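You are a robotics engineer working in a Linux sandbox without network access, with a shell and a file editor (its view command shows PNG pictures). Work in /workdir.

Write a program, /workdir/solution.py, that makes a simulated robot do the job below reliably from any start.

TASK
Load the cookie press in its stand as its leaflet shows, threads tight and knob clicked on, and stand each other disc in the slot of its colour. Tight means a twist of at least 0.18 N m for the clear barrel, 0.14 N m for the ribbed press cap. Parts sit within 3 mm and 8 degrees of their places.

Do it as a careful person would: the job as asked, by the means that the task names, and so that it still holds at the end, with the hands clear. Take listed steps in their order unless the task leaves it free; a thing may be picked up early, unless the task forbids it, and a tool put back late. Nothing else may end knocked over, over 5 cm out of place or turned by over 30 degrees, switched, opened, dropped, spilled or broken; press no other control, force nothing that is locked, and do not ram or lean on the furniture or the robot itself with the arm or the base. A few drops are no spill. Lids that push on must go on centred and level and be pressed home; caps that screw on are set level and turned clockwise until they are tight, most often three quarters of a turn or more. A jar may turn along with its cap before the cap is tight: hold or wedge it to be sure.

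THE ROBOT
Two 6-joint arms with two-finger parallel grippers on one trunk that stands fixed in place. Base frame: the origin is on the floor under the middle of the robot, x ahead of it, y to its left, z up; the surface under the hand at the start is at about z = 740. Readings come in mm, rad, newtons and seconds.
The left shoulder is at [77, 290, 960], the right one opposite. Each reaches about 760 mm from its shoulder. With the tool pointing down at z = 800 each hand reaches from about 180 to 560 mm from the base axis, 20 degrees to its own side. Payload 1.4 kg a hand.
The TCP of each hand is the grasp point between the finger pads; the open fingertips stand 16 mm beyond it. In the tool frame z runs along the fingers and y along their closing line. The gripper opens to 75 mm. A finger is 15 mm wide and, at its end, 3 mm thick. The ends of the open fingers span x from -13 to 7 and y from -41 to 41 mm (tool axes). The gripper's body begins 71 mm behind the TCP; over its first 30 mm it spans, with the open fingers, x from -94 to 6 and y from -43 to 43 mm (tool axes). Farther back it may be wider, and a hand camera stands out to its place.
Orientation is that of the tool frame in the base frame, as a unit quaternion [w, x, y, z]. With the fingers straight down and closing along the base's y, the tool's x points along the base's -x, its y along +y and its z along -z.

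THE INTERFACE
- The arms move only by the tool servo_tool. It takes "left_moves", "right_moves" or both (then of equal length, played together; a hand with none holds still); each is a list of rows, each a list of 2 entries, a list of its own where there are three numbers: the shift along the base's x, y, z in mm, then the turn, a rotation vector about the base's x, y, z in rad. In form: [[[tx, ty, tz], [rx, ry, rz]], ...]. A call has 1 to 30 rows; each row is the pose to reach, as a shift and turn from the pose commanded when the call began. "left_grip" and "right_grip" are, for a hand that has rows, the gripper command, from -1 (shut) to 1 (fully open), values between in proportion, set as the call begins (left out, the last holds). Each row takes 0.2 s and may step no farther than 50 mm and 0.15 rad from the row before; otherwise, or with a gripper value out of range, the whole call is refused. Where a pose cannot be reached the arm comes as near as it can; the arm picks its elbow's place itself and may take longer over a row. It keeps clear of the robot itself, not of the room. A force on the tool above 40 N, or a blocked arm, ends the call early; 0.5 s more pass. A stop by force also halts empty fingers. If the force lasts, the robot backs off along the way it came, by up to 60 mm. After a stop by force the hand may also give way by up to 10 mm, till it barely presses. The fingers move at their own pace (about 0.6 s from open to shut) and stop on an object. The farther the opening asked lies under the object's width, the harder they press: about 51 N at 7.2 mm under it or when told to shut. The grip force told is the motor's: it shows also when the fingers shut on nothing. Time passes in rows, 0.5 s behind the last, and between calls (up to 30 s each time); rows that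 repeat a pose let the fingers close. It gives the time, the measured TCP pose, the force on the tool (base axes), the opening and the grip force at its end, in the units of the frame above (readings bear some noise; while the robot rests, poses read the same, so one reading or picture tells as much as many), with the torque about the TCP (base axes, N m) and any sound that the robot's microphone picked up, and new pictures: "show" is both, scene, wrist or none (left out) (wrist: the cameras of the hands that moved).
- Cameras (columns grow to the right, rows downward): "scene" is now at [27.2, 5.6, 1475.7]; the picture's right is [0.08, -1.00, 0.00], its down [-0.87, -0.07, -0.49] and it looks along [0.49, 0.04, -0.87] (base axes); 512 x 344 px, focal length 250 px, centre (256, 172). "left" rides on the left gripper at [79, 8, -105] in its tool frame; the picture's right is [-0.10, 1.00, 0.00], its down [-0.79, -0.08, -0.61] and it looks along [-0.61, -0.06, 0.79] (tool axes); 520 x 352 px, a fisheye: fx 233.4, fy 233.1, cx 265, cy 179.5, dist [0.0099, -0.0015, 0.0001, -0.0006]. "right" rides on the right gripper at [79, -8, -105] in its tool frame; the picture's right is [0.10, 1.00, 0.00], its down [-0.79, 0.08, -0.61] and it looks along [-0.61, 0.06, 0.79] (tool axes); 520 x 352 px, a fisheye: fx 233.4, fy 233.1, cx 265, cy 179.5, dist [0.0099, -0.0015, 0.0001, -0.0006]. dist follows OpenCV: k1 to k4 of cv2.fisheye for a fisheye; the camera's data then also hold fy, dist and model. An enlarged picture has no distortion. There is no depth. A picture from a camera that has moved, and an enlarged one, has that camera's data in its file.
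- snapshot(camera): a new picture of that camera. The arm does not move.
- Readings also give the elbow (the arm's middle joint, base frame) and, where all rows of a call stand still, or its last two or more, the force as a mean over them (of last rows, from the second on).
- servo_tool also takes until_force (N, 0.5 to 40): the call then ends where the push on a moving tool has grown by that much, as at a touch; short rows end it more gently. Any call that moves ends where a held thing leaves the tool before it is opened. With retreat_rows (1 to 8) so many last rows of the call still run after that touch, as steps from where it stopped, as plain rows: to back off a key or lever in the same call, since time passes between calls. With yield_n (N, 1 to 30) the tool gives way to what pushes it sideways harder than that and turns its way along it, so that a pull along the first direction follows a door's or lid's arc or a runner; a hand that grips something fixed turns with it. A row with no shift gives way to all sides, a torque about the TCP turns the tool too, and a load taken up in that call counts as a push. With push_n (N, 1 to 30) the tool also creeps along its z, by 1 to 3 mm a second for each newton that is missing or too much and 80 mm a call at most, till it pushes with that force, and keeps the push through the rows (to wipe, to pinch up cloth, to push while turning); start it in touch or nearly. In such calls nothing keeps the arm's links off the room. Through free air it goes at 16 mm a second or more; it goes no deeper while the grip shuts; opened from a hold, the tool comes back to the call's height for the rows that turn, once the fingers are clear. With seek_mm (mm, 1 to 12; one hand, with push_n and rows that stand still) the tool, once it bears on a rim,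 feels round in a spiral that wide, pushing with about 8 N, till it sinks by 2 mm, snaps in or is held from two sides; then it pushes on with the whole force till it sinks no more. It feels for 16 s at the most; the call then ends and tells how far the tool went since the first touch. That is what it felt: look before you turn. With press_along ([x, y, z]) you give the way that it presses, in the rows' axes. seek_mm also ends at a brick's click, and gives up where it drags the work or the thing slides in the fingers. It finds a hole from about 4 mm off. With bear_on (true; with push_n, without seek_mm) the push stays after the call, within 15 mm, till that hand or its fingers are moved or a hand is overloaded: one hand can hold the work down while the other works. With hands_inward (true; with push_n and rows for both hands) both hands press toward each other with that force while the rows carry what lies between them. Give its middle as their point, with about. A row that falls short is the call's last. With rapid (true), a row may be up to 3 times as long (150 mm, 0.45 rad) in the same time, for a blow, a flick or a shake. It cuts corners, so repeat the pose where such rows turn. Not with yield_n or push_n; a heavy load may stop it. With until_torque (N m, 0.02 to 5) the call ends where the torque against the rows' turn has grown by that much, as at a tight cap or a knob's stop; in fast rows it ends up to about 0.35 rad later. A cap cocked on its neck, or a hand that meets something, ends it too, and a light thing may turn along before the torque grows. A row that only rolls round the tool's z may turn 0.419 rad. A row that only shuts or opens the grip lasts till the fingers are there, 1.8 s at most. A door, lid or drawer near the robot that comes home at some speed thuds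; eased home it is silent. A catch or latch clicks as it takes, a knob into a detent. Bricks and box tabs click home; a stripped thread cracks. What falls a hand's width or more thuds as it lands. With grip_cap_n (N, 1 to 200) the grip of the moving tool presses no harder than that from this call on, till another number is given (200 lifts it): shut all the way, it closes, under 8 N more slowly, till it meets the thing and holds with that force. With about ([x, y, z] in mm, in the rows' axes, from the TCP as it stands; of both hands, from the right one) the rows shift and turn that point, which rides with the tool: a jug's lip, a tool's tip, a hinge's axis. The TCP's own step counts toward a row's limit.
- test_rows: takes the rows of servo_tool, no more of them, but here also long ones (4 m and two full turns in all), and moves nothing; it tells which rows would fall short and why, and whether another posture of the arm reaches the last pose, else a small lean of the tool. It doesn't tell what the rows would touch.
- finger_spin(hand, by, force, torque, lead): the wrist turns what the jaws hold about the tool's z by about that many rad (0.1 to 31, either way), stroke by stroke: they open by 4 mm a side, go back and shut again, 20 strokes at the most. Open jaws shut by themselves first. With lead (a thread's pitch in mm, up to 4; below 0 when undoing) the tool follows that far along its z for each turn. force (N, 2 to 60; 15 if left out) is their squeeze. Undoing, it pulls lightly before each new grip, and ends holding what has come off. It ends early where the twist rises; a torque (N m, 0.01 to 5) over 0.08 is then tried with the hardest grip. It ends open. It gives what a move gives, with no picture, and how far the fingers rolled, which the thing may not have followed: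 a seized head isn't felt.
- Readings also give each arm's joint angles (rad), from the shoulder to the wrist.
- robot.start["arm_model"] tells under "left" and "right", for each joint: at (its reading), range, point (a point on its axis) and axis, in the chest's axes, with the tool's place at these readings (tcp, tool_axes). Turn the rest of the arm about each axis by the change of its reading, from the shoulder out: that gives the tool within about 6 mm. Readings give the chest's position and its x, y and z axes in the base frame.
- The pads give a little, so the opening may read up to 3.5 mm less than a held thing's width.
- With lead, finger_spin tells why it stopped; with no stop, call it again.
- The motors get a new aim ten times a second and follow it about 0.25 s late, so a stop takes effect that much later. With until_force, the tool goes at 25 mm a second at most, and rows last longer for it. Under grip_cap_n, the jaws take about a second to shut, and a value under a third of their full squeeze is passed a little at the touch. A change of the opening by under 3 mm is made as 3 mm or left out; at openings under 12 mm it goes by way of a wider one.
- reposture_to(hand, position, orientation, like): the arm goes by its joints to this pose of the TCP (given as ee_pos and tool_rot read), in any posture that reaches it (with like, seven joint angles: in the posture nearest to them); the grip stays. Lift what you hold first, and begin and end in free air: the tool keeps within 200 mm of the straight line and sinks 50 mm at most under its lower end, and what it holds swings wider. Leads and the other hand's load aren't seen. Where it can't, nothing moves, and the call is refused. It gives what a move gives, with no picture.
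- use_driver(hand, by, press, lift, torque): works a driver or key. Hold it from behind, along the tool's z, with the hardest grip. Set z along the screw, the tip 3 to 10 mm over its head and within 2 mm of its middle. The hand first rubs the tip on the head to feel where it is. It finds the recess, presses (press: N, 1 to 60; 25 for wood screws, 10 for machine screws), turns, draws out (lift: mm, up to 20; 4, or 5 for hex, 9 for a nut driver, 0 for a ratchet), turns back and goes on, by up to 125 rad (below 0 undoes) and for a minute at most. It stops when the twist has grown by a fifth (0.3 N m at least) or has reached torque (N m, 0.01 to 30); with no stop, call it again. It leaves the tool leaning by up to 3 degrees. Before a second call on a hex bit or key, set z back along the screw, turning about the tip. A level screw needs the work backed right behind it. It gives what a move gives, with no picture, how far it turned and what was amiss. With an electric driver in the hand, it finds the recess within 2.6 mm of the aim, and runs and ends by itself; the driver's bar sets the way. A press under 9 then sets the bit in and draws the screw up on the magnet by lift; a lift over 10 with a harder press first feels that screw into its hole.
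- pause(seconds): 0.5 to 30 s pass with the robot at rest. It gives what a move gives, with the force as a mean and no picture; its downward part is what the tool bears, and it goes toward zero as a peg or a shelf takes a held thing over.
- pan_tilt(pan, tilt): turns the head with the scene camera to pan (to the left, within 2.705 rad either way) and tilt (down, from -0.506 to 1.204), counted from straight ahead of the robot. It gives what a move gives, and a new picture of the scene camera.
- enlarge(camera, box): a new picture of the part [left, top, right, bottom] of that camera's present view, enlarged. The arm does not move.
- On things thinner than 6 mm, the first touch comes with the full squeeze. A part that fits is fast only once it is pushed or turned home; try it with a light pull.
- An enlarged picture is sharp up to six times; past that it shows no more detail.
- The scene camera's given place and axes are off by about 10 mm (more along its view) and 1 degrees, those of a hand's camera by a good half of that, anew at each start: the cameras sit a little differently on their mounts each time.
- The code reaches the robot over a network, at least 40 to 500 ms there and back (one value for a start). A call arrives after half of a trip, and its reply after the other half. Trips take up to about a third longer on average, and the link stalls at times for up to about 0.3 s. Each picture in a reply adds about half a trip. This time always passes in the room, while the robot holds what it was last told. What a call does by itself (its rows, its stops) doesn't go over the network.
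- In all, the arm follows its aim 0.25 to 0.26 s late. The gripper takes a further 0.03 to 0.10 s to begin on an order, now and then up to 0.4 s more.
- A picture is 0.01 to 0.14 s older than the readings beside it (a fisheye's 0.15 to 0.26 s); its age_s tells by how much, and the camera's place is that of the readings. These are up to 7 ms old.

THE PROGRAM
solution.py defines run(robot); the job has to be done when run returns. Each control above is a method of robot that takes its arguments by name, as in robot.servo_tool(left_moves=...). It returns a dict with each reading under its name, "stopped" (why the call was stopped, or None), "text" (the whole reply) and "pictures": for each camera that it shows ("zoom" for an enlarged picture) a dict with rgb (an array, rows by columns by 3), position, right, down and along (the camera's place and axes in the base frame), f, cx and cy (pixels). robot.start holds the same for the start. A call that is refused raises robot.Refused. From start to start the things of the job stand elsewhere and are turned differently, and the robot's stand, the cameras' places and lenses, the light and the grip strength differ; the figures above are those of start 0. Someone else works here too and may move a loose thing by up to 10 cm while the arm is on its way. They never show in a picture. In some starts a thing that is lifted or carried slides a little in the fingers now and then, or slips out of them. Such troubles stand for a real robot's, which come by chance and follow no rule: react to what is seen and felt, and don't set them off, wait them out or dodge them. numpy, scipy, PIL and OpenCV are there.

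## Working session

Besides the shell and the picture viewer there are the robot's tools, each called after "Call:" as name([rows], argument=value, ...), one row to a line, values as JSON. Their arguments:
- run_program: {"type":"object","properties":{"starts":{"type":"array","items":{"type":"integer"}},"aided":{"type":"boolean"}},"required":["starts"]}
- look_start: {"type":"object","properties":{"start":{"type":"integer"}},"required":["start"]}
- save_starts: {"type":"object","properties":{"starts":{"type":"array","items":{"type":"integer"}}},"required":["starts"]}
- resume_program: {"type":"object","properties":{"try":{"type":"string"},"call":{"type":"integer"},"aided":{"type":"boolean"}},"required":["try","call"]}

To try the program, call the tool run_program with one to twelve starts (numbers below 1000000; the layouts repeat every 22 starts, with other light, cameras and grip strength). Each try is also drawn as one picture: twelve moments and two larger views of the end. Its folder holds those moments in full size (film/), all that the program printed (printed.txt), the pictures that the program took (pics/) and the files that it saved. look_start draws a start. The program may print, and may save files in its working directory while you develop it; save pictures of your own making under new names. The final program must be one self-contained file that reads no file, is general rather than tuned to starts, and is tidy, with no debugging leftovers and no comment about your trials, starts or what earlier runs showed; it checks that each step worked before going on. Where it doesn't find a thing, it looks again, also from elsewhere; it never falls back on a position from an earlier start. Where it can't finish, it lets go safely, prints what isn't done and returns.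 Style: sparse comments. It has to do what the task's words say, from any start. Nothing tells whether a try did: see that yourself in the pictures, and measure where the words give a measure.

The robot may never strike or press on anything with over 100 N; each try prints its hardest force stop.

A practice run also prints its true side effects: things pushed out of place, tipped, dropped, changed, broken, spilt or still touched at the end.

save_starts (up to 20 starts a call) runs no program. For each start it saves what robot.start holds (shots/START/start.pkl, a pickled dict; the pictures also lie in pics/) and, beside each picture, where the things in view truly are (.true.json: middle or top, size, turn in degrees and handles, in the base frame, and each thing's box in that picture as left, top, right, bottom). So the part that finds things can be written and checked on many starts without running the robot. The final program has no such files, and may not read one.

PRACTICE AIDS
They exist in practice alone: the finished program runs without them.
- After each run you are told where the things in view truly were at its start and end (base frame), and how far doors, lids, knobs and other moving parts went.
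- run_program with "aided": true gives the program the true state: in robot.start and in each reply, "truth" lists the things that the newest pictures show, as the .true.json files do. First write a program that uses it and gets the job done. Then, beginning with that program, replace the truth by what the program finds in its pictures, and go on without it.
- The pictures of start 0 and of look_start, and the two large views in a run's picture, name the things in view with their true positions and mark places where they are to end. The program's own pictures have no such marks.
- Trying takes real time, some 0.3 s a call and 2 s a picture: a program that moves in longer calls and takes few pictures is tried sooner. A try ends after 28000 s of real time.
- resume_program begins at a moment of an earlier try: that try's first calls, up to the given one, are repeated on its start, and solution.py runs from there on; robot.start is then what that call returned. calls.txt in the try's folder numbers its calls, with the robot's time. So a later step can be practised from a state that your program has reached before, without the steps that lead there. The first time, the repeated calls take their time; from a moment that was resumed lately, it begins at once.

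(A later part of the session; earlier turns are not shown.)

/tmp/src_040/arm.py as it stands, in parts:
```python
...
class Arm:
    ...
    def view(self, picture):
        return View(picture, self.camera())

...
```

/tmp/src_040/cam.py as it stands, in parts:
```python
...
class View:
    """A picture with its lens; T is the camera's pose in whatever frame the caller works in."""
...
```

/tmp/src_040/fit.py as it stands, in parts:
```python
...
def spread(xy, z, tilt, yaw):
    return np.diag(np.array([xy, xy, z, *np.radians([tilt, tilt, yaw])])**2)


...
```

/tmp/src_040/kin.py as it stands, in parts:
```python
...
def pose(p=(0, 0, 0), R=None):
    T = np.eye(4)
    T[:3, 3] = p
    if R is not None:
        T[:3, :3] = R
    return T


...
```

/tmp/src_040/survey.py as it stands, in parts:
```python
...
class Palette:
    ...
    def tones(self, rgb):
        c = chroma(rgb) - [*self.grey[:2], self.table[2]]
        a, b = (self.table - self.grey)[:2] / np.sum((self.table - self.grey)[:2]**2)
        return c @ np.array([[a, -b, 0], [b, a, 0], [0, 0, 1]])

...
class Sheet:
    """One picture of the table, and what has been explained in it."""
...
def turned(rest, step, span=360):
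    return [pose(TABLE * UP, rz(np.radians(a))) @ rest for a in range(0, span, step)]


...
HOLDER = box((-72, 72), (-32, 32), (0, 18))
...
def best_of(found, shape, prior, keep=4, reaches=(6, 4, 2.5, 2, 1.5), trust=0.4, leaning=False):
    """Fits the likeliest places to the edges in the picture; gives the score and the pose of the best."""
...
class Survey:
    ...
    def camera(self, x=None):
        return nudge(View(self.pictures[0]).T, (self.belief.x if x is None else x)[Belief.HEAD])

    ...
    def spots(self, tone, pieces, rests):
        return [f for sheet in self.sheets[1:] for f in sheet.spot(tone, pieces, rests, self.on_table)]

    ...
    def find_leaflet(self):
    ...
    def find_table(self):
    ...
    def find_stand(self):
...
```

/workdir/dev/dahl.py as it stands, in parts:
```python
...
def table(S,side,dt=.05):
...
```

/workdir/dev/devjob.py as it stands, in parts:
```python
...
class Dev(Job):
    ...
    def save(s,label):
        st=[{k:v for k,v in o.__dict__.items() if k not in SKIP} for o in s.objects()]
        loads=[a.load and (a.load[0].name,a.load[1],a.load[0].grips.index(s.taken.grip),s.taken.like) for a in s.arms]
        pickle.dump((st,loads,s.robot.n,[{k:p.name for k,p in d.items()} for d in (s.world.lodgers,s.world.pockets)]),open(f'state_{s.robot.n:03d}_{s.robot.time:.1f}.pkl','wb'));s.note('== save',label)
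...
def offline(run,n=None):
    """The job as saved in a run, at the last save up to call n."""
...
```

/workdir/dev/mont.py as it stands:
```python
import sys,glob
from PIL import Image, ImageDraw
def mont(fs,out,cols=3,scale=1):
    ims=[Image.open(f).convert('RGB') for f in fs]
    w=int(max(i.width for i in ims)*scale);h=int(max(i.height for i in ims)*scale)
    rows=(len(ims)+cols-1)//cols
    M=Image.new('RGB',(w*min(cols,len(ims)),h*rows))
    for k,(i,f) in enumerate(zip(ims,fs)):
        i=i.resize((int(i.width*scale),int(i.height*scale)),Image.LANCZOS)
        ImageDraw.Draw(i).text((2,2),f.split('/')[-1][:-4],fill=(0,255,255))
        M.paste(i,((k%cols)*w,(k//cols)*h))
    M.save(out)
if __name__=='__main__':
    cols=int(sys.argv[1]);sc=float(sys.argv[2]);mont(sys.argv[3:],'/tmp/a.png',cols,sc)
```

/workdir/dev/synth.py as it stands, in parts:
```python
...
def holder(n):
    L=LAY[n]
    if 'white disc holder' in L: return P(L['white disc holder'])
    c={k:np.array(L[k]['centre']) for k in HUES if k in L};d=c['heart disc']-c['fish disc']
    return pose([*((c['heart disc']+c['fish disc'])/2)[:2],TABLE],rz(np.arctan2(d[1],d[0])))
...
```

Call:
run_program(starts=[112,113,114,115,116,117,118,119,120,121], aided=true)

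```text
start 112: the program ran to its end; ended at 756 s after 431 calls; force stops 0; side effects: none; picture: runs/041_start112/film.png
truly, at the start (base frame, mm): slate press stand middle [457.0, -82.0, 755.0], turned -92.0 degrees; nozzle ring middle [632.0, -13.0, 750.0], turned 91.0 degrees; tree disc middle [419.0, 124.0, 759.0], turned -82.0 degrees; chilled dough log middle [478.0, -300.0, 765.0], turned 39.0 degrees; press piston middle [324.0, -203.0, 779.0], turned 142.0 degrees; star disc middle [573.0, -166.0, 769.0], turned -1.0 degrees; heart disc middle [574.0, -94.0, 769.0], turned -1.0 degrees; shell disc middle [574.0, -130.0, 769.0], turned -1.0 degrees; clear barrel middle [507.0, 128.0, 764.0], turned 61.0 degrees; ribbed press cap middle [559.0, -388.0, 748.0], turned -123.0 degrees; black palm knob middle [382.0, -283.0, 754.0], turned 31.0 degrees; disc rest middle [419.0, 124.0, 749.0], turned 98.0 degrees; dough coaster middle [425.0, -385.0, 742.0], turned 90.0 degrees; white disc holder middle [574.0, -148.0, 749.0], turned -91.0 degrees; purple lead middle [415.0, 370.0, 742.0]; purple round plug middle [513.0, 344.0, 746.0], turned -90.0 degrees
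truly, at the end (base frame, mm): slate press stand middle [457.0, -82.0, 755.0], turned -92.0 degrees; nozzle ring middle [461.0, 3.0, 772.0], turned 86.0 degrees; tree disc middle [461.0, 3.0, 770.0], turned -103.0 degrees; chilled dough log middle [461.0, 4.0, 797.0], turned 57.0 degrees; press piston middle [461.0, 3.0, 861.0], turned 168.0 degrees; star disc middle [457.0, -87.0, 772.0], turned -2.0 degrees; heart disc middle [456.0, -122.0, 772.0], turned 178.0 degrees; fish disc middle [453.0, -157.0, 772.0], turned 178.0 degrees; shell disc middle [451.0, -192.0, 772.0], turned -3.0 degrees; clear barrel middle [461.0, 3.0, 819.0], turned 120.0 degrees; ribbed press cap middle [461.0, 3.0, 864.0], turned 35.0 degrees; black palm knob middle [461.0, 3.0, 902.0], turned 74.0 degrees; blue lead middle [414.0, 486.0, 742.0]; dough coaster middle [425.0, -385.0, 742.0], turned 90.0 degrees; purple lead middle [415.0, 370.0, 742.0]

start 113: the program ran to its end; ended at 1022 s after 512 calls; force stops 0; side effects: none; picture: runs/041_start113/film.png
truly, at the start (base frame, mm): slate press stand middle [459.0, 58.0, 755.0], turned -100.0 degrees; nozzle ring middle [291.0, 251.0, 750.0], turned -148.0 degrees; tree disc middle [394.0, 386.0, 759.0], turned -117.0 degrees; chilled dough log middle [488.0, -206.0, 765.0], turned -76.0 degrees; press piston middle [335.0, 103.0, 779.0], turned 54.0 degrees; star disc middle [591.0, 43.0, 769.0], turned 0.0 degrees; heart disc middle [591.0, 115.0, 769.0], turned 0.0 degrees; fish disc middle [590.0, 7.0, 769.0], turned 0.0 degrees; shell disc middle [591.0, 79.0, 769.0], turned 0.0 degrees; clear barrel middle [518.0, 286.0, 764.0], turned 176.0 degrees; ribbed press cap middle [312.0, -11.0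, 748.0], turned 163.0 degrees; black palm knob middle [380.0, -157.0, 754.0], turned 125.0 degrees; dough coaster middle [375.0, -235.0, 742.0], turned 90.0 degrees; disc rest middle [394.0, 386.0, 749.0], turned 63.0 degrees; white disc holder middle [591.0, 61.0, 749.0], turned -90.0 degrees; purple lead middle [365.0, 520.0, 742.0]
truly, at the end (base frame, mm): slate press stand middle [460.0, 58.0, 755.0], turned -100.0 degrees; nozzle ring middle [475.0, 141.0, 772.0], turned -102.0 degrees; tree disc middle [475.0, 141.0, 770.0], turned -101.0 degrees; chilled dough log middle [475.0, 140.0, 797.0], turned -61.0 degrees; press piston middle [475.0, 141.0, 861.0], turned -180.0 degrees; star disc middle [459.0, 53.0, 772.0], turned 170.0 degrees; heart disc middle [397.0, 387.0, 759.0], turned -2.0 degrees; fish disc middle [447.0, -16.0, 772.0], turned 169.0 degrees; shell disc middle [440.0, -50.0, 772.0], turned 170.0 degrees; clear barrel middle [475.0, 141.0, 819.0], turned 81.0 degrees; ribbed press cap middle [475.0, 141.0, 864.0], turned 151.0 degrees; black palm knob middle [475.0, 141.0, 902.0], turned 158.0 degrees; purple lead middle [365.0, 520.0, 742.0]; disc rest middle [395.0, 386.0, 749.0], turned 63.0 degrees; blue lead middle [365.0, 636.0, 742.0]; dough coaster middle [375.0, -235.0, 742.0], turned 90.0 degrees
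no way to take the heart disc to its place

start 114: the program ran to its end; ended at 1008 s after 571 calls; force stops 0; side effects: none; picture: runs/041_start114/film.png
truly, at the start (base frame, mm): slate press stand middle [428.0, 141.0, 755.0], turned -96.0 degrees; nozzle ring middle [547.0, 339.0, 750.0], turned -162.0 degrees; tree disc middle [298.0, 457.0, 759.0], turned -105.0 degrees; chilled dough log middle [591.0, -206.0, 765.0], turned 87.0 degrees; press piston middle [492.0, -167.0, 779.0], turned -165.0 degrees; star disc middle [560.0, 125.0, 769.0], turned -6.0 degrees; heart disc middle [568.0, 196.0, 769.0], turned -6.0 degrees; fish disc middle [557.0, 89.0, 769.0], turned -6.0 degrees; shell disc middle [564.0, 160.0, 769.0], turned -6.0 degrees; clear barrel middle [423.0, 359.0, 764.0], turned -77.0 degrees; ribbed press cap middle [297.0, 101.0, 748.0], turned 68.0 degrees; black palm knob middle [407.0, -55.0, 754.0], turned -91.0 degrees; dough coaster middle [325.0, -185.0, 742.0], turned 90.0 degrees; white disc holder middle [562.0, 143.0, 749.0], turned -96.0 degrees; disc rest middle [298.0, 457.0, 749.0], turned 75.0 degrees; purple round plug middle [412.0, 544.0, 746.0], turned -90.0 degrees
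truly, at the end (base frame, mm): slate press stand middle [428.0, 141.0, 755.0], turned -96.0 degrees; nozzle ring middle [437.0, 226.0, 772.0], turned -158.0 degrees; chilled dough log middle [438.0, 225.0, 797.0], turned -26.0 degrees; star disc middle [429.0, 136.0, 772.0], turned 174.0 degrees; heart disc middle [425.0, 102.0, 772.0], turned 174.0 degrees; shell disc middle [417.0, 32.0, 772.0], turned 174.0 degrees; clear barrel middle [437.0, 226.0, 819.0], turned -123.0 degrees; ribbed press cap middle [437.0, 226.0, 864.0], turned 102.0 degrees; black palm knob middle [438.0, 226.0, 902.0], turned -52.0 degrees; disc rest middle [298.0, 457.0, 749.0], turned 75.0 degrees; purple lead middle [315.0, 570.0, 742.0]; blue lead middle [314.0, 686.0, 742.0]; purple round plug middle [412.0, 544.0, 746.0], turned -90.0 degrees; purple flat plug middle [412.0, 596.0, 745.0], turned -90.0 degrees; dough coaster middle [325.0, -185.0, 742.0], turned 90.0 degrees; blue round plug middle [412.0, 660.0, 746.0], turned -90.0 degrees
the fish disc is not where it was

start 115: the program ran to its end; ended at 273 s after 148 calls; force stops 0; side effects: none; picture: runs/041_start115/film.png
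truly, at the start (base frame, mm): slate press stand middle [381.0, -48.0, 755.0], turned -91.0 degrees; nozzle ring middle [280.0, 126.0, 750.0], turned -89.0 degrees; tree disc middle [270.0, 215.0, 759.0], turned -114.0 degrees; chilled dough log middle [432.0, -299.0, 765.0], turned 83.0 degrees; press piston middle [253.0, -225.0, 779.0], turned -10.0 degrees; star disc middle [528.0, -96.0, 769.0], turned 12.0 degrees; heart disc middle [514.0, -26.0, 769.0], turned 12.0 degrees; fish disc middle [536.0, -132.0, 769.0], turned 12.0 degrees; shell disc middle [521.0, -61.0, 769.0], turned 12.0 degrees; clear barrel middle [553.0, 131.0, 764.0], turned -106.0 degrees; ribbed press cap middle [235.0, -43.0, 748.0], turned 53.0 degrees; black palm knob middle [252.0, -412.0, 754.0], turned 73.0 degrees; disc rest middle [270.0, 215.0, 749.0], turned 66.0 degrees; dough coaster middle [325.0, -385.0, 742.0], turned 90.0 degrees; white disc holder middle [525.0, -79.0, 749.0], turned -78.0 degrees; purple lead middle [315.0, 370.0, 742.0]
truly, at the end (base frame, mm): slate press stand middle [381.0, -48.0, 755.0], turned -91.0 degrees; nozzle ring middle [374.0, 26.0, 780.0], turned -93.0 degrees; tree disc middle [378.0, 28.0, 784.0], turned -105.0 degrees; chilled dough log middle [432.0, -299.0, 765.0], turned 83.0 degrees; press piston middle [253.0, -225.0, 779.0], turned -10.0 degrees; star disc middle [528.0, -96.0, 769.0], turned 12.0 degrees; heart disc middle [514.0, -26.0, 769.0], turned 12.0 degrees; fish disc middle [536.0, -132.0, 769.0], turned 12.0 degrees; shell disc middle [521.0, -61.0, 769.0], turned 12.0 degrees; clear barrel middle [553.0, 131.0, 764.0], turned -106.0 degrees; ribbed press cap middle [235.0, -43.0, 748.0], turned 53.0 degrees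; black palm knob middle [252.0, -412.0, 754.0], turned 73.0 degrees; blue lead middle [315.0, 486.0, 742.0]; purple lead middle [315.0, 370.0, 742.0]; dough coaster middle [325.0, -385.0, 742.0], turned 90.0 degrees; disc rest middle [270.0, 215.0, 749.0], turned 66.0 degrees
the stand is not where it was

start 116: the program ran to its end; ended at 593 s after 304 calls; force stops 0; side effects: none; picture: runs/041_start116/film.png
truly, at the start (base frame, mm): slate press stand middle [448.0, -150.0, 755.0], turned -93.0 degrees; nozzle ring middle [324.0, -14.0, 750.0], turned 34.0 degrees; tree disc middle [350.0, 206.0, 759.0], turned -116.0 degrees; chilled dough log middle [320.0, -195.0, 765.0], turned -165.0 degrees; press piston middle [341.0, -303.0, 779.0], turned -100.0 degrees; star disc middle [581.0, -178.0, 769.0], turned 7.0 degrees; heart disc middle [572.0, -106.0, 769.0], turned 7.0 degrees; fish disc middle [586.0, -214.0, 769.0], turned 7.0 degrees; shell disc middle [577.0, -142.0, 769.0], turned 7.0 degrees; clear barrel middle [472.0, 122.0, 764.0], turned 169.0 degrees; ribbed press cap middle [477.0, -403.0, 748.0], turned -170.0 degrees; black palm knob middle [616.0, -412.0, 754.0], turned 51.0 degrees; disc rest middle [350.0, 206.0, 749.0], turned 64.0 degrees; dough coaster middle [375.0, -435.0, 742.0], turned 90.0 degrees; white disc holder middle [579.0, -160.0, 749.0], turned -83.0 degrees; purple lead middle [365.0, 320.0, 742.0]
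truly, at the end (base frame, mm): slate press stand middle [448.0, -150.0, 755.0], turned -93.0 degrees; nozzle ring middle [453.0, -65.0, 772.0], turned 25.0 degrees; chilled dough log middle [453.0, -66.0, 797.0], turned -170.0 degrees; press piston middle [452.0, -65.0, 861.0], turned -76.0 degrees; star disc middle [581.0, -178.0, 769.0], turned 7.0 degrees; heart disc middle [572.0, -106.0, 769.0], turned 7.0 degrees; fish disc middle [586.0, -214.0, 769.0], turned 7.0 degrees; shell disc middle [577.0, -142.0, 769.0], turned 7.0 degrees; clear barrel middle [453.0, -65.0, 819.0], turned -161.0 degrees; ribbed press cap middle [453.0, -65.0, 864.0], turned -132.0 degrees; black palm knob middle [452.0, -65.0, 902.0], turned 90.0 degrees; dough coaster middle [375.0, -435.0, 742.0], turned 90.0 degrees; blue lead middle [365.0, 436.0, 742.0]; purple lead middle [365.0, 320.0, 742.0]; blue flat plug middle [462.0, 462.0, 745.0], turned -90.0 degrees
the holder is not where it was

start 117: the program ran to its end; ended at 894 s after 475 calls; force stops 0; side effects: none; picture: runs/041_start117/film.png
truly, at the start (base frame, mm): slate press stand middle [399.0, 39.0, 755.0], turned -87.0 degrees; nozzle ring middle [273.0, 59.0, 750.0], turned -146.0 degrees; tree disc middle [369.0, 247.0, 759.0], turned -127.0 degrees; chilled dough log middle [396.0, -309.0, 765.0], turned 180.0 degrees; press piston middle [238.0, -211.0, 779.0], turned 96.0 degrees; star disc middle [516.0, -30.0, 769.0], turned -7.0 degrees; heart disc middle [525.0, 42.0, 769.0], turned -7.0 degrees; fish disc middle [512.0, -66.0, 769.0], turned -7.0 degrees; clear barrel middle [572.0, 159.0, 764.0], turned 86.0 degrees; ribbed press cap middle [432.0, -159.0, 748.0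], turned -163.0 degrees; black palm knob middle [350.0, -186.0, 754.0], turned 140.0 degrees; disc rest middle [369.0, 247.0, 749.0], turned 53.0 degrees; dough coaster middle [325.0, -285.0, 742.0], turned 90.0 degrees; white disc holder middle [519.0, -12.0, 749.0], turned -97.0 degrees; purple round plug middle [413.0, 444.0, 746.0], turned -90.0 degrees; purple lead middle [315.0, 470.0, 742.0]
truly, at the end (base frame, mm): slate press stand middle [400.0, 39.0, 755.0], turned -87.0 degrees; nozzle ring middle [395.0, 124.0, 772.0], turned 152.0 degrees; tree disc middle [394.0, 124.0, 770.0], turned -140.0 degrees; chilled dough log middle [395.0, 124.0, 797.0], turned -120.0 degrees; press piston middle [395.0, 124.0, 861.0], turned 159.0 degrees; star disc middle [401.0, 34.0, 772.0], turned 3.0 degrees; heart disc middle [403.0, -1.0, 772.0], turned -176.0 degrees; fish disc middle [405.0, -36.0, 772.0], turned -177.0 degrees; shell disc middle [406.0, -71.0, 772.0], turned 2.0 degrees; clear barrel middle [395.0, 124.0, 819.0], turned -112.0 degrees; ribbed press cap middle [395.0, 124.0, 864.0], turned -94.0 degrees; black palm knob middle [395.0, 124.0, 902.0], turned 173.0 degrees; purple lead middle [315.0, 470.0, 742.0]; blue lead middle [314.0, 586.0, 742.0]; dough coaster middle [325.0, -285.0, 742.0], turned 90.0 degrees; purple round plug middle [413.0, 444.0, 746.0], turned -90.0 degrees

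start 118: the program ran to its end; ended at 879 s after 375 calls; force stops 0; side effects: cp knob on the floor; picture: runs/041_start118/film.png
truly, at the start (base frame, mm): slate press stand middle [402.0, -28.0, 755.0], turned 92.0 degrees; nozzle ring middle [505.0, 122.0, 750.0], turned -96.0 degrees; tree disc middle [288.0, 109.0, 759.0], turned -83.0 degrees; chilled dough log middle [416.0, -438.0, 765.0], turned -139.0 degrees; press piston middle [331.0, -212.0, 779.0], turned -116.0 degrees; star disc middle [523.0, -51.0, 769.0], turned 0.0 degrees; heart disc middle [523.0, 21.0, 769.0], turned 0.0 degrees; fish disc middle [523.0, -87.0, 769.0], turned 0.0 degrees; shell disc middle [523.0, -15.0, 769.0], turned 0.0 degrees; clear barrel middle [467.0, 206.0, 764.0], turned -156.0 degrees; ribbed press cap middle [288.0, -82.0, 748.0], turned -96.0 degrees; black palm knob middle [497.0, -326.0, 754.0], turned 33.0 degrees; disc rest middle [288.0, 109.0, 749.0], turned 97.0 degrees; white disc holder middle [523.0, -33.0, 749.0], turned -90.0 degrees; dough coaster middle [325.0, -385.0, 742.0], turned 90.0 degrees; purple lead middle [315.0, 370.0, 742.0]
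truly, at the end (base frame, mm): slate press stand middle [402.0, -28.0, 755.0], turned 92.0 degrees; nozzle ring middle [405.0, -113.0, 772.0], turned -150.0 degrees; chilled dough log middle [404.0, -113.0, 797.0], turned -92.0 degrees; press piston middle [405.0, -113.0, 861.0], turned -115.0 degrees; star disc middle [523.0, -51.0, 769.0], turned -4.0 degrees; heart disc middle [523.0, 21.0, 769.0], turned 0.0 degrees; fish disc middle [401.0, -23.0, 772.0], turned -178.0 degrees; shell disc middle [523.0, -15.0, 769.0], turned 0.0 degrees; clear barrel middle [405.0, -113.0, 819.0], turned 5.0 degrees; ribbed press cap middle [405.0, -113.0, 864.0], turned -140.0 degrees; blue lead middle [315.0, 486.0, 742.0]; purple lead middle [315.0, 370.0, 742.0]; dough coaster middle [325.0, -385.0, 742.0], turned 90.0 degrees; blue flat plug middle [412.0, 512.0, 745.0], turned -90.0 degrees; purple flat plug middle [412.0, 396.0, 745.0], turned -90.0 degrees
the palm knob is not where it was

start 119: the program ran to its end; ended at 877 s after 499 calls; force stops 0; side effects: none; picture: runs/041_start119/film.png
truly, at the start (base frame, mm): slate press stand middle [457.0, 56.0, 755.0], turned 53.0 degrees; nozzle ring middle [515.0, 260.0, 750.0], turned -94.0 degrees; tree disc middle [425.0, 320.0, 759.0], turned -90.0 degrees; chilled dough log middle [355.0, -309.0, 765.0], turned 148.0 degrees; press piston middle [467.0, -130.0, 779.0], turned -165.0 degrees; star disc middle [632.0, 40.0, 769.0], turned 3.0 degrees; heart disc middle [628.0, 112.0, 769.0], turned 3.0 degrees; fish disc middle [634.0, 4.0, 769.0], turned 3.0 degrees; shell disc middle [630.0, 76.0, 769.0], turned 3.0 degrees; clear barrel middle [338.0, 333.0, 764.0], turned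 54.0 degrees; ribbed press cap middle [588.0, -275.0, 748.0], turned 38.0 degrees; black palm knob middle [634.0, -126.0, 754.0], turned -167.0 degrees; disc rest middle [425.0, 320.0, 749.0], turned 90.0 degrees; dough coaster middle [425.0, -285.0, 742.0], turned 90.0 degrees; purple lead middle [415.0, 470.0, 742.0]; purple round plug middle [513.0, 444.0, 746.0], turned -90.0 degrees
truly, at the end (base frame, mm): slate press stand middle [457.0, 56.0, 755.0], turned 53.0 degrees; nozzle ring middle [406.0, -12.0, 772.0], turned -129.0 degrees; tree disc middle [407.0, -12.0, 770.0], turned -149.0 degrees; chilled dough log middle [405.0, -12.0, 797.0], turned -157.0 degrees; press piston middle [407.0, -12.0, 861.0], turned -159.0 degrees; star disc middle [461.0, 60.0, 772.0], turned 143.0 degrees; heart disc middle [480.0, 88.0, 772.0], turned 143.0 degrees; fish disc middle [501.0, 115.0, 772.0], turned 144.0 degrees; shell disc middle [528.0, 120.0, 776.0], turned 89.0 degrees; clear barrel middle [406.0, -12.0, 819.0], turned 114.0 degrees; ribbed press cap middle [406.0, -12.0, 864.0], turned 73.0 degrees; black palm knob middle [407.0, -12.0, 902.0], turned -146.0 degrees; purple lead middle [415.0, 470.0, 742.0]; blue lead middle [414.0, 586.0, 742.0]; disc rest middle [425.0, 320.0, 749.0], turned 90.0 degrees; dough coaster middle [425.0, -285.0, 742.0], turned 90.0 degrees
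the fingers missed the shell disc

start 120: the program ran to its end; ended at 986 s after 526 calls; force stops 0; side effects: cp star on the floor; picture: runs/041_start120/film.png
truly, at the start (base frame, mm): slate press stand middle [410.0, 39.0, 755.0], turned -91.0 degrees; nozzle ring middle [304.0, 357.0, 750.0], turned -7.0 degrees; tree disc middle [407.0, 366.0, 759.0], turned -98.0 degrees; chilled dough log middle [588.0, -306.0, 765.0], turned 82.0 degrees; press piston middle [263.0, -206.0, 779.0], turned -161.0 degrees; star disc middle [534.0, 14.0, 769.0], turned 6.0 degrees; heart disc middle [526.0, 86.0, 769.0], turned 6.0 degrees; fish disc middle [538.0, -21.0, 769.0], turned 6.0 degrees; shell disc middle [530.0, 50.0, 769.0], turned 6.0 degrees; clear barrel middle [461.0, 241.0, 764.0], turned 160.0 degrees; ribbed press cap middle [276.0, -37.0, 748.0], turned 133.0 degrees; black palm knob middle [441.0, -179.0, 754.0], turned 65.0 degrees; dough coaster middle [325.0, -285.0, 742.0], turned 90.0 degrees; white disc holder middle [532.0, 32.0, 749.0], turned -84.0 degrees; disc rest middle [407.0, 366.0, 749.0], turned 82.0 degrees; cookie press leaflet middle [698.0, -29.0, 873.0], turned -86.0 degrees
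truly, at the end (base frame, mm): slate press stand middle [410.0, 39.0, 755.0], turned -91.0 degrees; nozzle ring middle [412.0, 124.0, 772.0], turned -32.0 degrees; chilled dough log middle [413.0, 124.0, 797.0], turned 121.0 degrees; press piston middle [412.0, 124.0, 861.0], turned 141.0 degrees; heart disc middle [409.0, -1.0, 772.0], turned 179.0 degrees; fish disc middle [540.0, -20.0, 769.0], turned -128.0 degrees; shell disc middle [528.0, 49.0, 769.0], turned 5.0 degrees; clear barrel middle [412.0, 124.0, 819.0], turned 47.0 degrees; ribbed press cap middle [412.0, 124.0, 864.0], turned 160.0 degrees; black palm knob middle [412.0, 124.0, 902.0], turned 94.0 degrees; purple lead middle [315.0, 470.0, 742.0]; blue lead middle [315.0, 586.0, 742.0]; dough coaster middle [325.0, -285.0, 742.0], turned 90.0 degrees; purple round plug middle [413.0, 444.0, 746.0], turned -90.0 degrees; purple flat plug middle [412.0, 496.0, 745.0], turned -90.0 degrees; blue round plug middle [413.0, 560.0, 746.0], turned -90.0 degrees
the star disc is not in sight

start 121: the program ran to its end; ended at 477 s after 250 calls; force stops 0; side effects: none; picture: runs/041_start121/film.png
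truly, at the start (base frame, mm): slate press stand middle [400.0, -14.0, 755.0], turned -135.0 degrees; nozzle ring middle [571.0, 244.0, 750.0], turned 99.0 degrees; tree disc middle [389.0, 243.0, 759.0], turned -88.0 degrees; chilled dough log middle [306.0, -340.0, 765.0], turned 178.0 degrees; press piston middle [359.0, -190.0, 779.0], turned -35.0 degrees; heart disc middle [602.0, 59.0, 769.0], turned -7.0 degrees; fish disc middle [588.0, -48.0, 769.0], turned -7.0 degrees; clear barrel middle [399.0, 350.0, 765.0], turned -4.0 degrees; ribbed press cap middle [460.0, -227.0, 748.0], turned -50.0 degrees; black palm knob middle [551.0, -262.0, 754.0], turned 33.0 degrees; disc rest middle [389.0, 243.0, 749.0], turned 92.0 degrees; dough coaster middle [375.0, -335.0, 742.0], turned 90.0 degrees; purple lead middle [365.0, 420.0, 742.0]; purple round plug middle [463.0, 394.0, 746.0], turned -90.0 degrees; purple flat plug middle [462.0, 446.0, 745.0], turned -90.0 degrees; purple work lamp middle [570.0, 395.0, 784.0], turned -90.0 degrees
truly, at the end (base frame, mm): slate press stand middle [400.0, -14.0, 755.0], turned -135.0 degrees; nozzle ring middle [461.0, 46.0, 772.0], turned 103.0 degrees; tree disc middle [460.0, 46.0, 770.0], turned -69.0 degrees; chilled dough log middle [306.0, -340.0, 765.0], turned 178.0 degrees; press piston middle [359.0, -190.0, 779.0], turned -35.0 degrees; star disc middle [593.0, -12.0, 769.0], turned -7.0 degrees; heart disc middle [602.0, 59.0, 769.0], turned -7.0 degrees; fish disc middle [588.0, -48.0, 769.0], turned -7.0 degrees; shell disc middle [597.0, 24.0, 769.0], turned -7.0 degrees; clear barrel middle [461.0, 46.0, 819.0], turned 121.0 degrees; ribbed press cap middle [460.0, -227.0, 748.0], turned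 -50.0 degrees; black palm knob middle [551.0, -262.0, 754.0], turned 33.0 degrees; purple lead middle [365.0, 420.0, 742.0]; blue lead middle [365.0, 536.0, 742.0]; dough coaster middle [375.0, -335.0, 742.0], turned 90.0 degrees; purple flat plug middle [462.0, 446.0, 745.0], turned -90.0 degrees
the dough log is not in sight
```

```bash
cd /workdir; . dev/env; wc -l /tmp/synth1.txt; grep -v " ok " /tmp/synth1.txt | cut -c1-200; grep "TROUBLE\|INJECT" runs/041_start{113,114,115,116,119,120,121}/notes.txt | sed 's/runs.041_start//; s/.notes.txt//; s/TROUBLE //; s/the //g' | grep -v injected | cut -c1-90
```

```text
78 /tmp/synth1.txt
113: 76   132 INJECT drop heart disc 0.08 [555.8, 87.2, 858.3]
113:217   401 stand is not where it was
113:236   438 INJECT drop piston 0.17 [376.0, 92.2, 908.2]
113:276   543 stand is not where it was
113:346   702 INJECT drop palm knob 0.17 [403.3, -118.5, 879.3]
113:470   924 no way to take heart disc to its place
113:478   942 no way to take heart disc to its place
113:486   960 no way to take heart disc to its place
113:494   978 no way to take heart disc to its place
113:502   995 no way to take heart disc to its place
113:510  1013 no way to take heart disc to its place
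114:104   158 INJECT drop shell disc 0.84 [435.6, 78.9, 842.0]
114:217   381 INJECT drop dough log 0.16 [592.7, -168.1, 901.1]
114:449   802 INJECT drop fish disc 0.50 [473.8, 75.0, 857.2]
114:475   839 fish disc is not in sight
114:499   877 fish disc is not in sight
114:523   916 fish disc is not in sight
114:547   954 fish disc is not in sight
114:569  1000 fish disc is not where it was
115: 29    63 INJECT drop nozzle ring 0.81 [368.0, 52.7, 826.1]
115: 93   161 stand is not where it was
115:103   180 stand is not where it was
115:114   202 stand is not where it was
115:125   225 stand is not where it was
115:135   245 stand is not where it was
115:146   266 stand is not where it was
116: 51    89 INJECT drop tree disc 0.20 [410.0, 144.2, 840.9]
116:159   297 INJECT drop dough log 1 [454.8, -74.8, 950.3]
116:243   464 INJECT drop palm knob 1 [451.5, -77.1, 957.3]
116:267   513 holder is not where it was
116:274   527 holder is not where it was
116:281   542 holder is not where it was
116:288   557 holder is not where it was
116:295   571 holder is not where it was
116:302   586 holder is not where it was
119:158   285 INJECT drop dough log 1 [401.7, -19.0, 950.4]
119:327   579 INJECT drop fish disc 0.84 [514.9, 108.4, 843.4]
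119:388   668 fish disc is not down in its seat
119:408   704 INJECT drop shell disc 0.94 [520.3, 143.5, 844.0]
119:424   732 fingers missed shell disc
119:437   760 fingers missed shell disc
119:455   793 fingers missed shell disc
119:478   833 fingers missed shell disc
119:496   868 fingers missed shell disc
120: 30    63 INJECT drop nozzle ring 0.98 [415.2, 127.5, 829.1]
120:203   371 INJECT drop piston 0.07 [300.3, -175.0, 903.9]
120:412   771 INJECT drop star disc 0.29 [439.8, 20.3, 869.2]
120:436   813 star disc is not in sight
120:458   853 star disc is not in sight
120:480   894 star disc is not in sight
120:502   937 star disc is not in sight
120:524   977 star disc is not in sight
121: 62   122 INJECT drop tree disc 0.73 [461.1, 80.2, 827.7]
121:163   310 dough log is not in sight
121:180   342 dough log is not in sight
121:197   374 dough log is not in sight
121:214   406 dough log is not in sight
121:231   438 dough log is not in sight
121:248   470 dough log is not in sight
```

```bash
cd /workdir; . dev/env; sed -n '/^26[0-9]/p;/^27[0-9]/p' runs/041_start116/notes.txt | cut -c1-160; head -3 runs/041_start121/notes.txt | cut -c1-330; grep "^2[01][0-9]\|^27[0-6]" runs/041_start113/notes.txt | grep stand; python3 dev/mont.py 3 0.7 runs/041_start116/fits/267* runs/041_start116/fits/274* runs/041_start113/fits/217* runs/041_start113/fits/276_* runs/041_start121/pics/00[7-9]*.png runs/041_start121/pics/010*.png; ls runs/041_start121/pics | head -20 | tr '\n' ' '
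```

```text
260   493 pressed 18 [-2.3 -0.9 -5.4|-0.4 0.8 -0.0] [-2.2, -0.5, 15.6] [] None
261   494 pressed 22 [-2.6 -1.0 -6.8|-0.5 1.1 -0.0] [-0.4, -0.8, 21.8] ['heard: snap'] None
265   498 stand sup 0.79/249 [0.1 0.8 -0.9|0.1 0.0 0.1]
265   498 seated palm knob sup 0.89/78 [-1.0 -1.0 0.8|0.0 -0.0 -0.0]
265   498 == save palm knob
265   498 == save fish disc
265   498 plan fish disc right faces 0 3.93 0.01 None None
267   513 holder sup 0.26/28 [-7.6 -3.0 -0.6|-0.0 0.1 2.5]
267   513 TROUBLE the holder is not where it was
272   520 survey {}
272   520 == save fish disc
272   520 plan fish disc right faces 0 3.99 0.01 None None
274   527 holder sup 0.30/31 [-6.3 -2.8 0.6|0.0 -0.0 2.9]
274   527 TROUBLE the holder is not where it was
279   535 survey {}
279   535 == save fish disc
279   535 plan fish disc right faces 0 3.94 0.01 None None
  9    10 survey {'nozzle ring': False, 'tree disc': [407, 247, 760, 0], 'clear barrel': [418, 355, 764, 90], 'dough log': False, 'piston': [539, 54, 779, 0], 'press cap': [590, 247, 748, 0], 'palm knob': [524, 53, 754, 0], 'star disc': False, 'heart disc': False, 'fish disc': False, 'shell disc': False}
 11    18 stand sup 0.91/240 [-20.7 -8.1 -1.3|-0.4 0.9 0.3]
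 13    21 stand sup 0.91/211 [-0.0 1.1 -1.0|-0.1 0.2 -0.0]
209   389 stand sup 0.47/104 [-1.8 1.8 1.0|0.1 -0.0 -0.1]
209   389 stand sup 0.47/104 [-2.3 1.6 1.4|0.1 -0.2 -0.3]
211   392 stand sup 0.51/119 [-1.0 0.2 0.7|0.0 -0.1 -0.0]
211   392 stand sup 0.52/122 [-1.2 0.2 0.8|0.0 -0.2 -0.1]
217   401 stand sup 0.39/55 [0.2 0.4 1.2|0.1 -0.1 -0.0]
217   401 stand sup 0.39/55 [0.2 0.4 1.2|0.2 -0.1 -0.0]
217   401 TROUBLE the stand is not where it was
276   543 stand sup 0.54/72 [1.8 0.5 -0.7|0.0 -0.0 0.3]
276   543 stand sup 0.31/42 [1.6 3.1 -0.1|0.1 -0.1 0.4]
276   543 TROUBLE the stand is not where it was
000_left.json 000_left.png 000_right.json 000_right.png 000_scene.json 000_scene.png 001_zoom.json 001_zoom.png 004_zoom.json 004_zoom.png 008_scene.json 008_scene.png 009_zoom.json 009_zoom.png 010_zoom.json 010_zoom.png 013_left.json 013_left.png 015_left.json 015_left.png 
```

View /tmp/a.png

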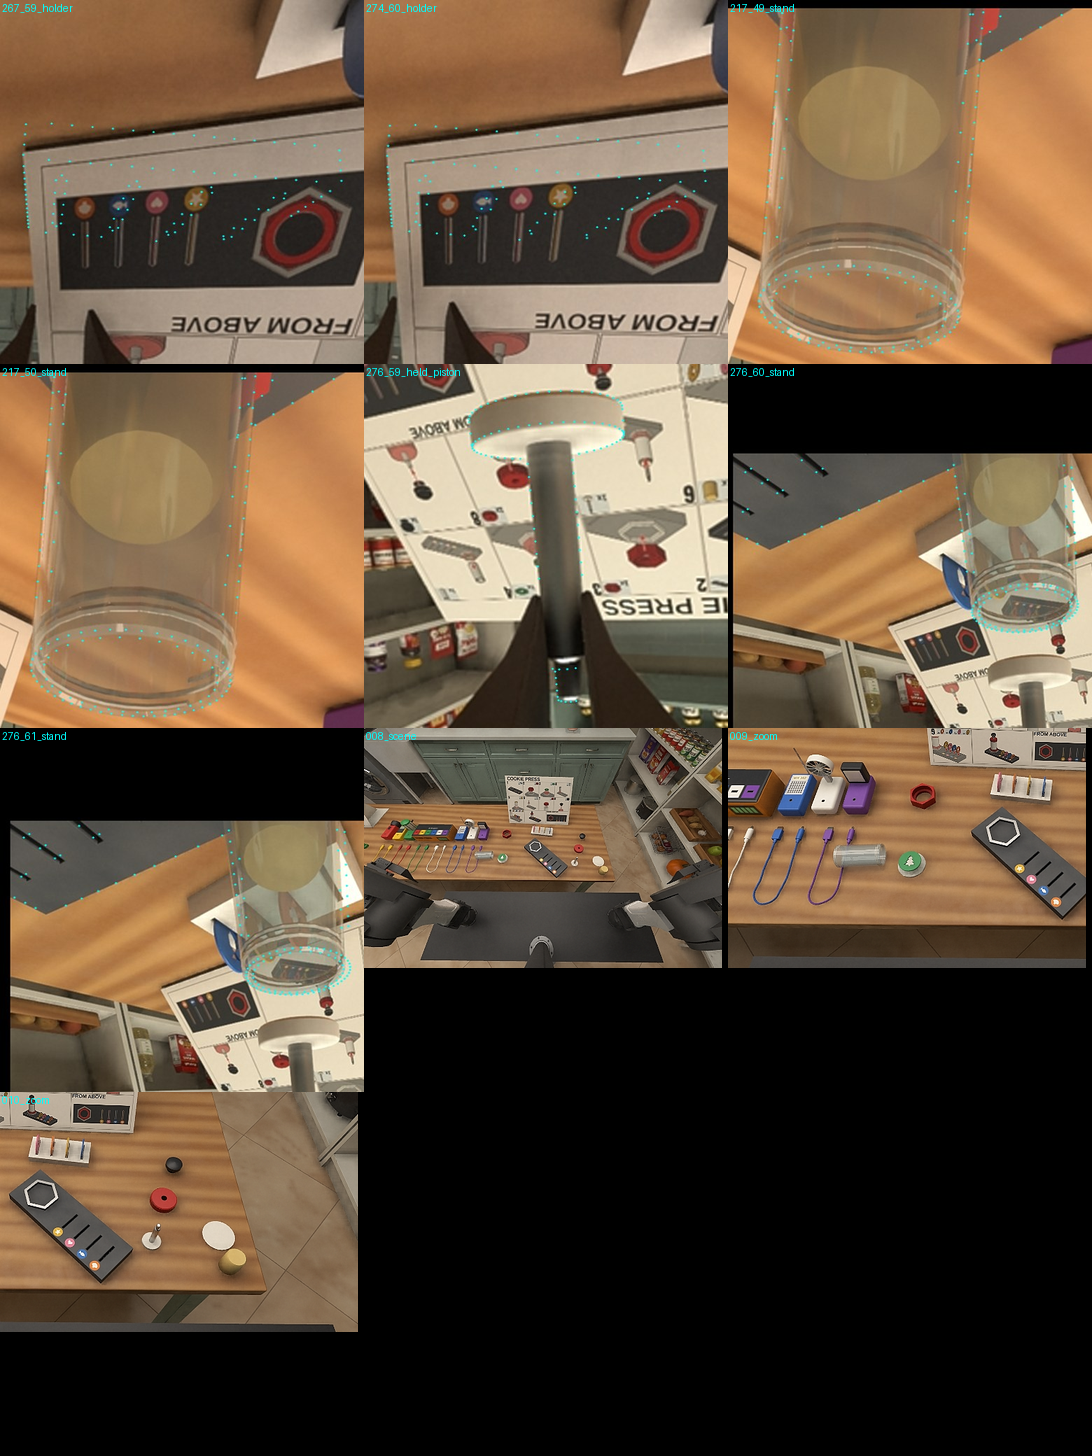

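```bash
cd /workdir; . dev/env; ls dev | tr '\n' ' '; grep survey runs/041_start116/notes.txt | cut -c1-80; cat > /tmp/q.py <<'E'
from devjob import *
from rec import load
import survey
ims=[]
def show(run,n,state):
    j,log=offline(run,state);i=max(i for i,l in enumerate(log[:n+1]) if l[0]=='pan_tilt')
    S=j.survey;S.pictures=[log[i][2]['pictures']['scene']]+[log[i+a][2]['pictures']['zoom'] for a in (1,2)]
    print(run,'holder before',None if j.world.holder is None else j.world.holder[:2,3].round())
    views=[View(p,S.camera()) for p in S.pictures];S.sheets,S.claims=[Sheet(v,S.palette) for v in views],[]
    S.find_leaflet();S.find_table();print(S.palette.table,S.palette.grey,'leaflet',[c[0][:3,3].round() for c in S.claims],'table',j.world.table.reshape(-1,2).min(0),j.world.table.reshape(-1,2).max(0))
    S.find_stand();f=S.spots('white',[HOLDER],turned(pose(),10,180));print(sorted([(round(a,2),b[:2,3].round().tolist()) for a,b,_ in f])[-3:],best_of(f,S.holder_shape,spread(5,1,.3,6))[0])
    s=S.sheets[0];ims.append(np.hstack([s.view.rgb,np.uint8(255*np.dstack([s.wood,s.taken,(s.wood>.5)&(s.tones[...,2]>-.28)]))]))
show('041_start121',12,19)
for n in (12,58,166,250): 
    show('041_start116',n,n)if n>20 else show('041_start116',n,19)
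Image.fromarray(np.vstack([ims[0],ims[1],ims[-1]])).save('/tmp/a.png')
E
python3 /tmp/q.py
```

```text
__pycache__ b1.py b2.py b3.py backlash.py brief.py build.py bundle.py dahl.py devjob.py env err.py events.py fing.py fric.py fric2.py joints.py kin0.py lagfit.py layouts.py mont.py pl0.py reach.py rec.py rect.py refit.py slides.py sol_drop.py sol_main.py sol_slip.py standfit.py stiff.py sub.py sv0.py sv1.py sv2.py sv3.py sv4.py synth.py t_absent.py t_astray.py t_astray3.py t_astray_set.py t_body.py t_fallplan.py t_fingers.py t_load.py t_map.py t_one.py t_plans.py t_pocket.py t_rim.py t_seek.py t_seek2.py t_tone.py t_x.py t_zooms.py tr.py truth.py truth_0.json truth_1.json truth_10.json truth_11.json truth_12.json truth_13.json truth_14.json truth_15.json truth_16.json truth_17.json truth_18.json truth_19.json truth_2.json truth_20.json truth_21.json truth_3.json truth_4.json truth_5.json truth_6.json truth_7.json truth_8.json truth_9.json tw.py x0.py x1.py   9    10 survey {'nozzle ring': [324, -11, 750, 0], 'tree disc': [352, 207, 760
 58    97 survey {'tree disc': [391, 169, 742, 0], 'clear barrel': [481, 112, 76
166   307 survey {'piston': [342, -311, 779, 0], 'press cap': [476, -414, 748, 0
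250   473 survey {'palm knob': [457, -75, 903, 0]}
272   520 survey {}
279   535 survey {}
286   550 survey {}
293   564 survey {}
300   579 survey {}
041_start121 holder before None
[ 0.31 -0.39  4.79] [ 0.07 -0.1   5.18] leaflet [array([ 670.,   29.,  740.])] table [260.14 -59.94] [ 877.79  899.97]
[(0.48, [408.0, 351.0]), (0.49, [403.0, 374.0]), (0.51, [401.0, 352.0])] 0.5692954182624816
041_start116 holder before [ 578. -159.]
[ 0.31 -0.37  4.83] [ 0.07 -0.08  5.23] leaflet [array([ 658., -114.,  740.])] table [ 259.59 -523.77] [ 902.89  899.83]
[(0.57, [696.0, -263.0]), (0.64, [589.0, -168.0]), (0.67, [589.0, -168.0])] 0.9522877057393393
041_start116 holder before [ 578. -159.]
[ 0.31 -0.37  4.83] [ 0.07 -0.08  5.23] leaflet [array([ 655., -119.,  740.])] table [ 257.12 -527.16] [ 896.04  899.99]
[(0.57, [695.0, -267.0]), (0.64, [586.0, -172.0]), (0.67, [586.0, -172.0])] 0.9616885953479344
041_start116 holder before [ 578. -159.]
[ 0.31 -0.37  4.83] [ 0.07 -0.08  5.23] leaflet [array([ 655., -121.,  740.])] table [ 254.53 -530.24] [ 902.67  899.82]
[(0.58, [684.0, -78.0]), (0.61, [586.0, -174.0]), (0.63, [584.0, -173.0])] 0.9130460937817892
041_start116 holder before [ 693. -263.]
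[ 0.31 -0.37  4.83] [ 0.07 -0.08  5.23] leaflet [array([ 655., -121.,  740.])] table [ 254.18 -530.16] [ 904.65  899.92]
[(0.57, [683.0, -267.0]), (0.57, [693.0, -268.0]), (0.58, [684.0, -75.0])] 0.6948490218510703
```

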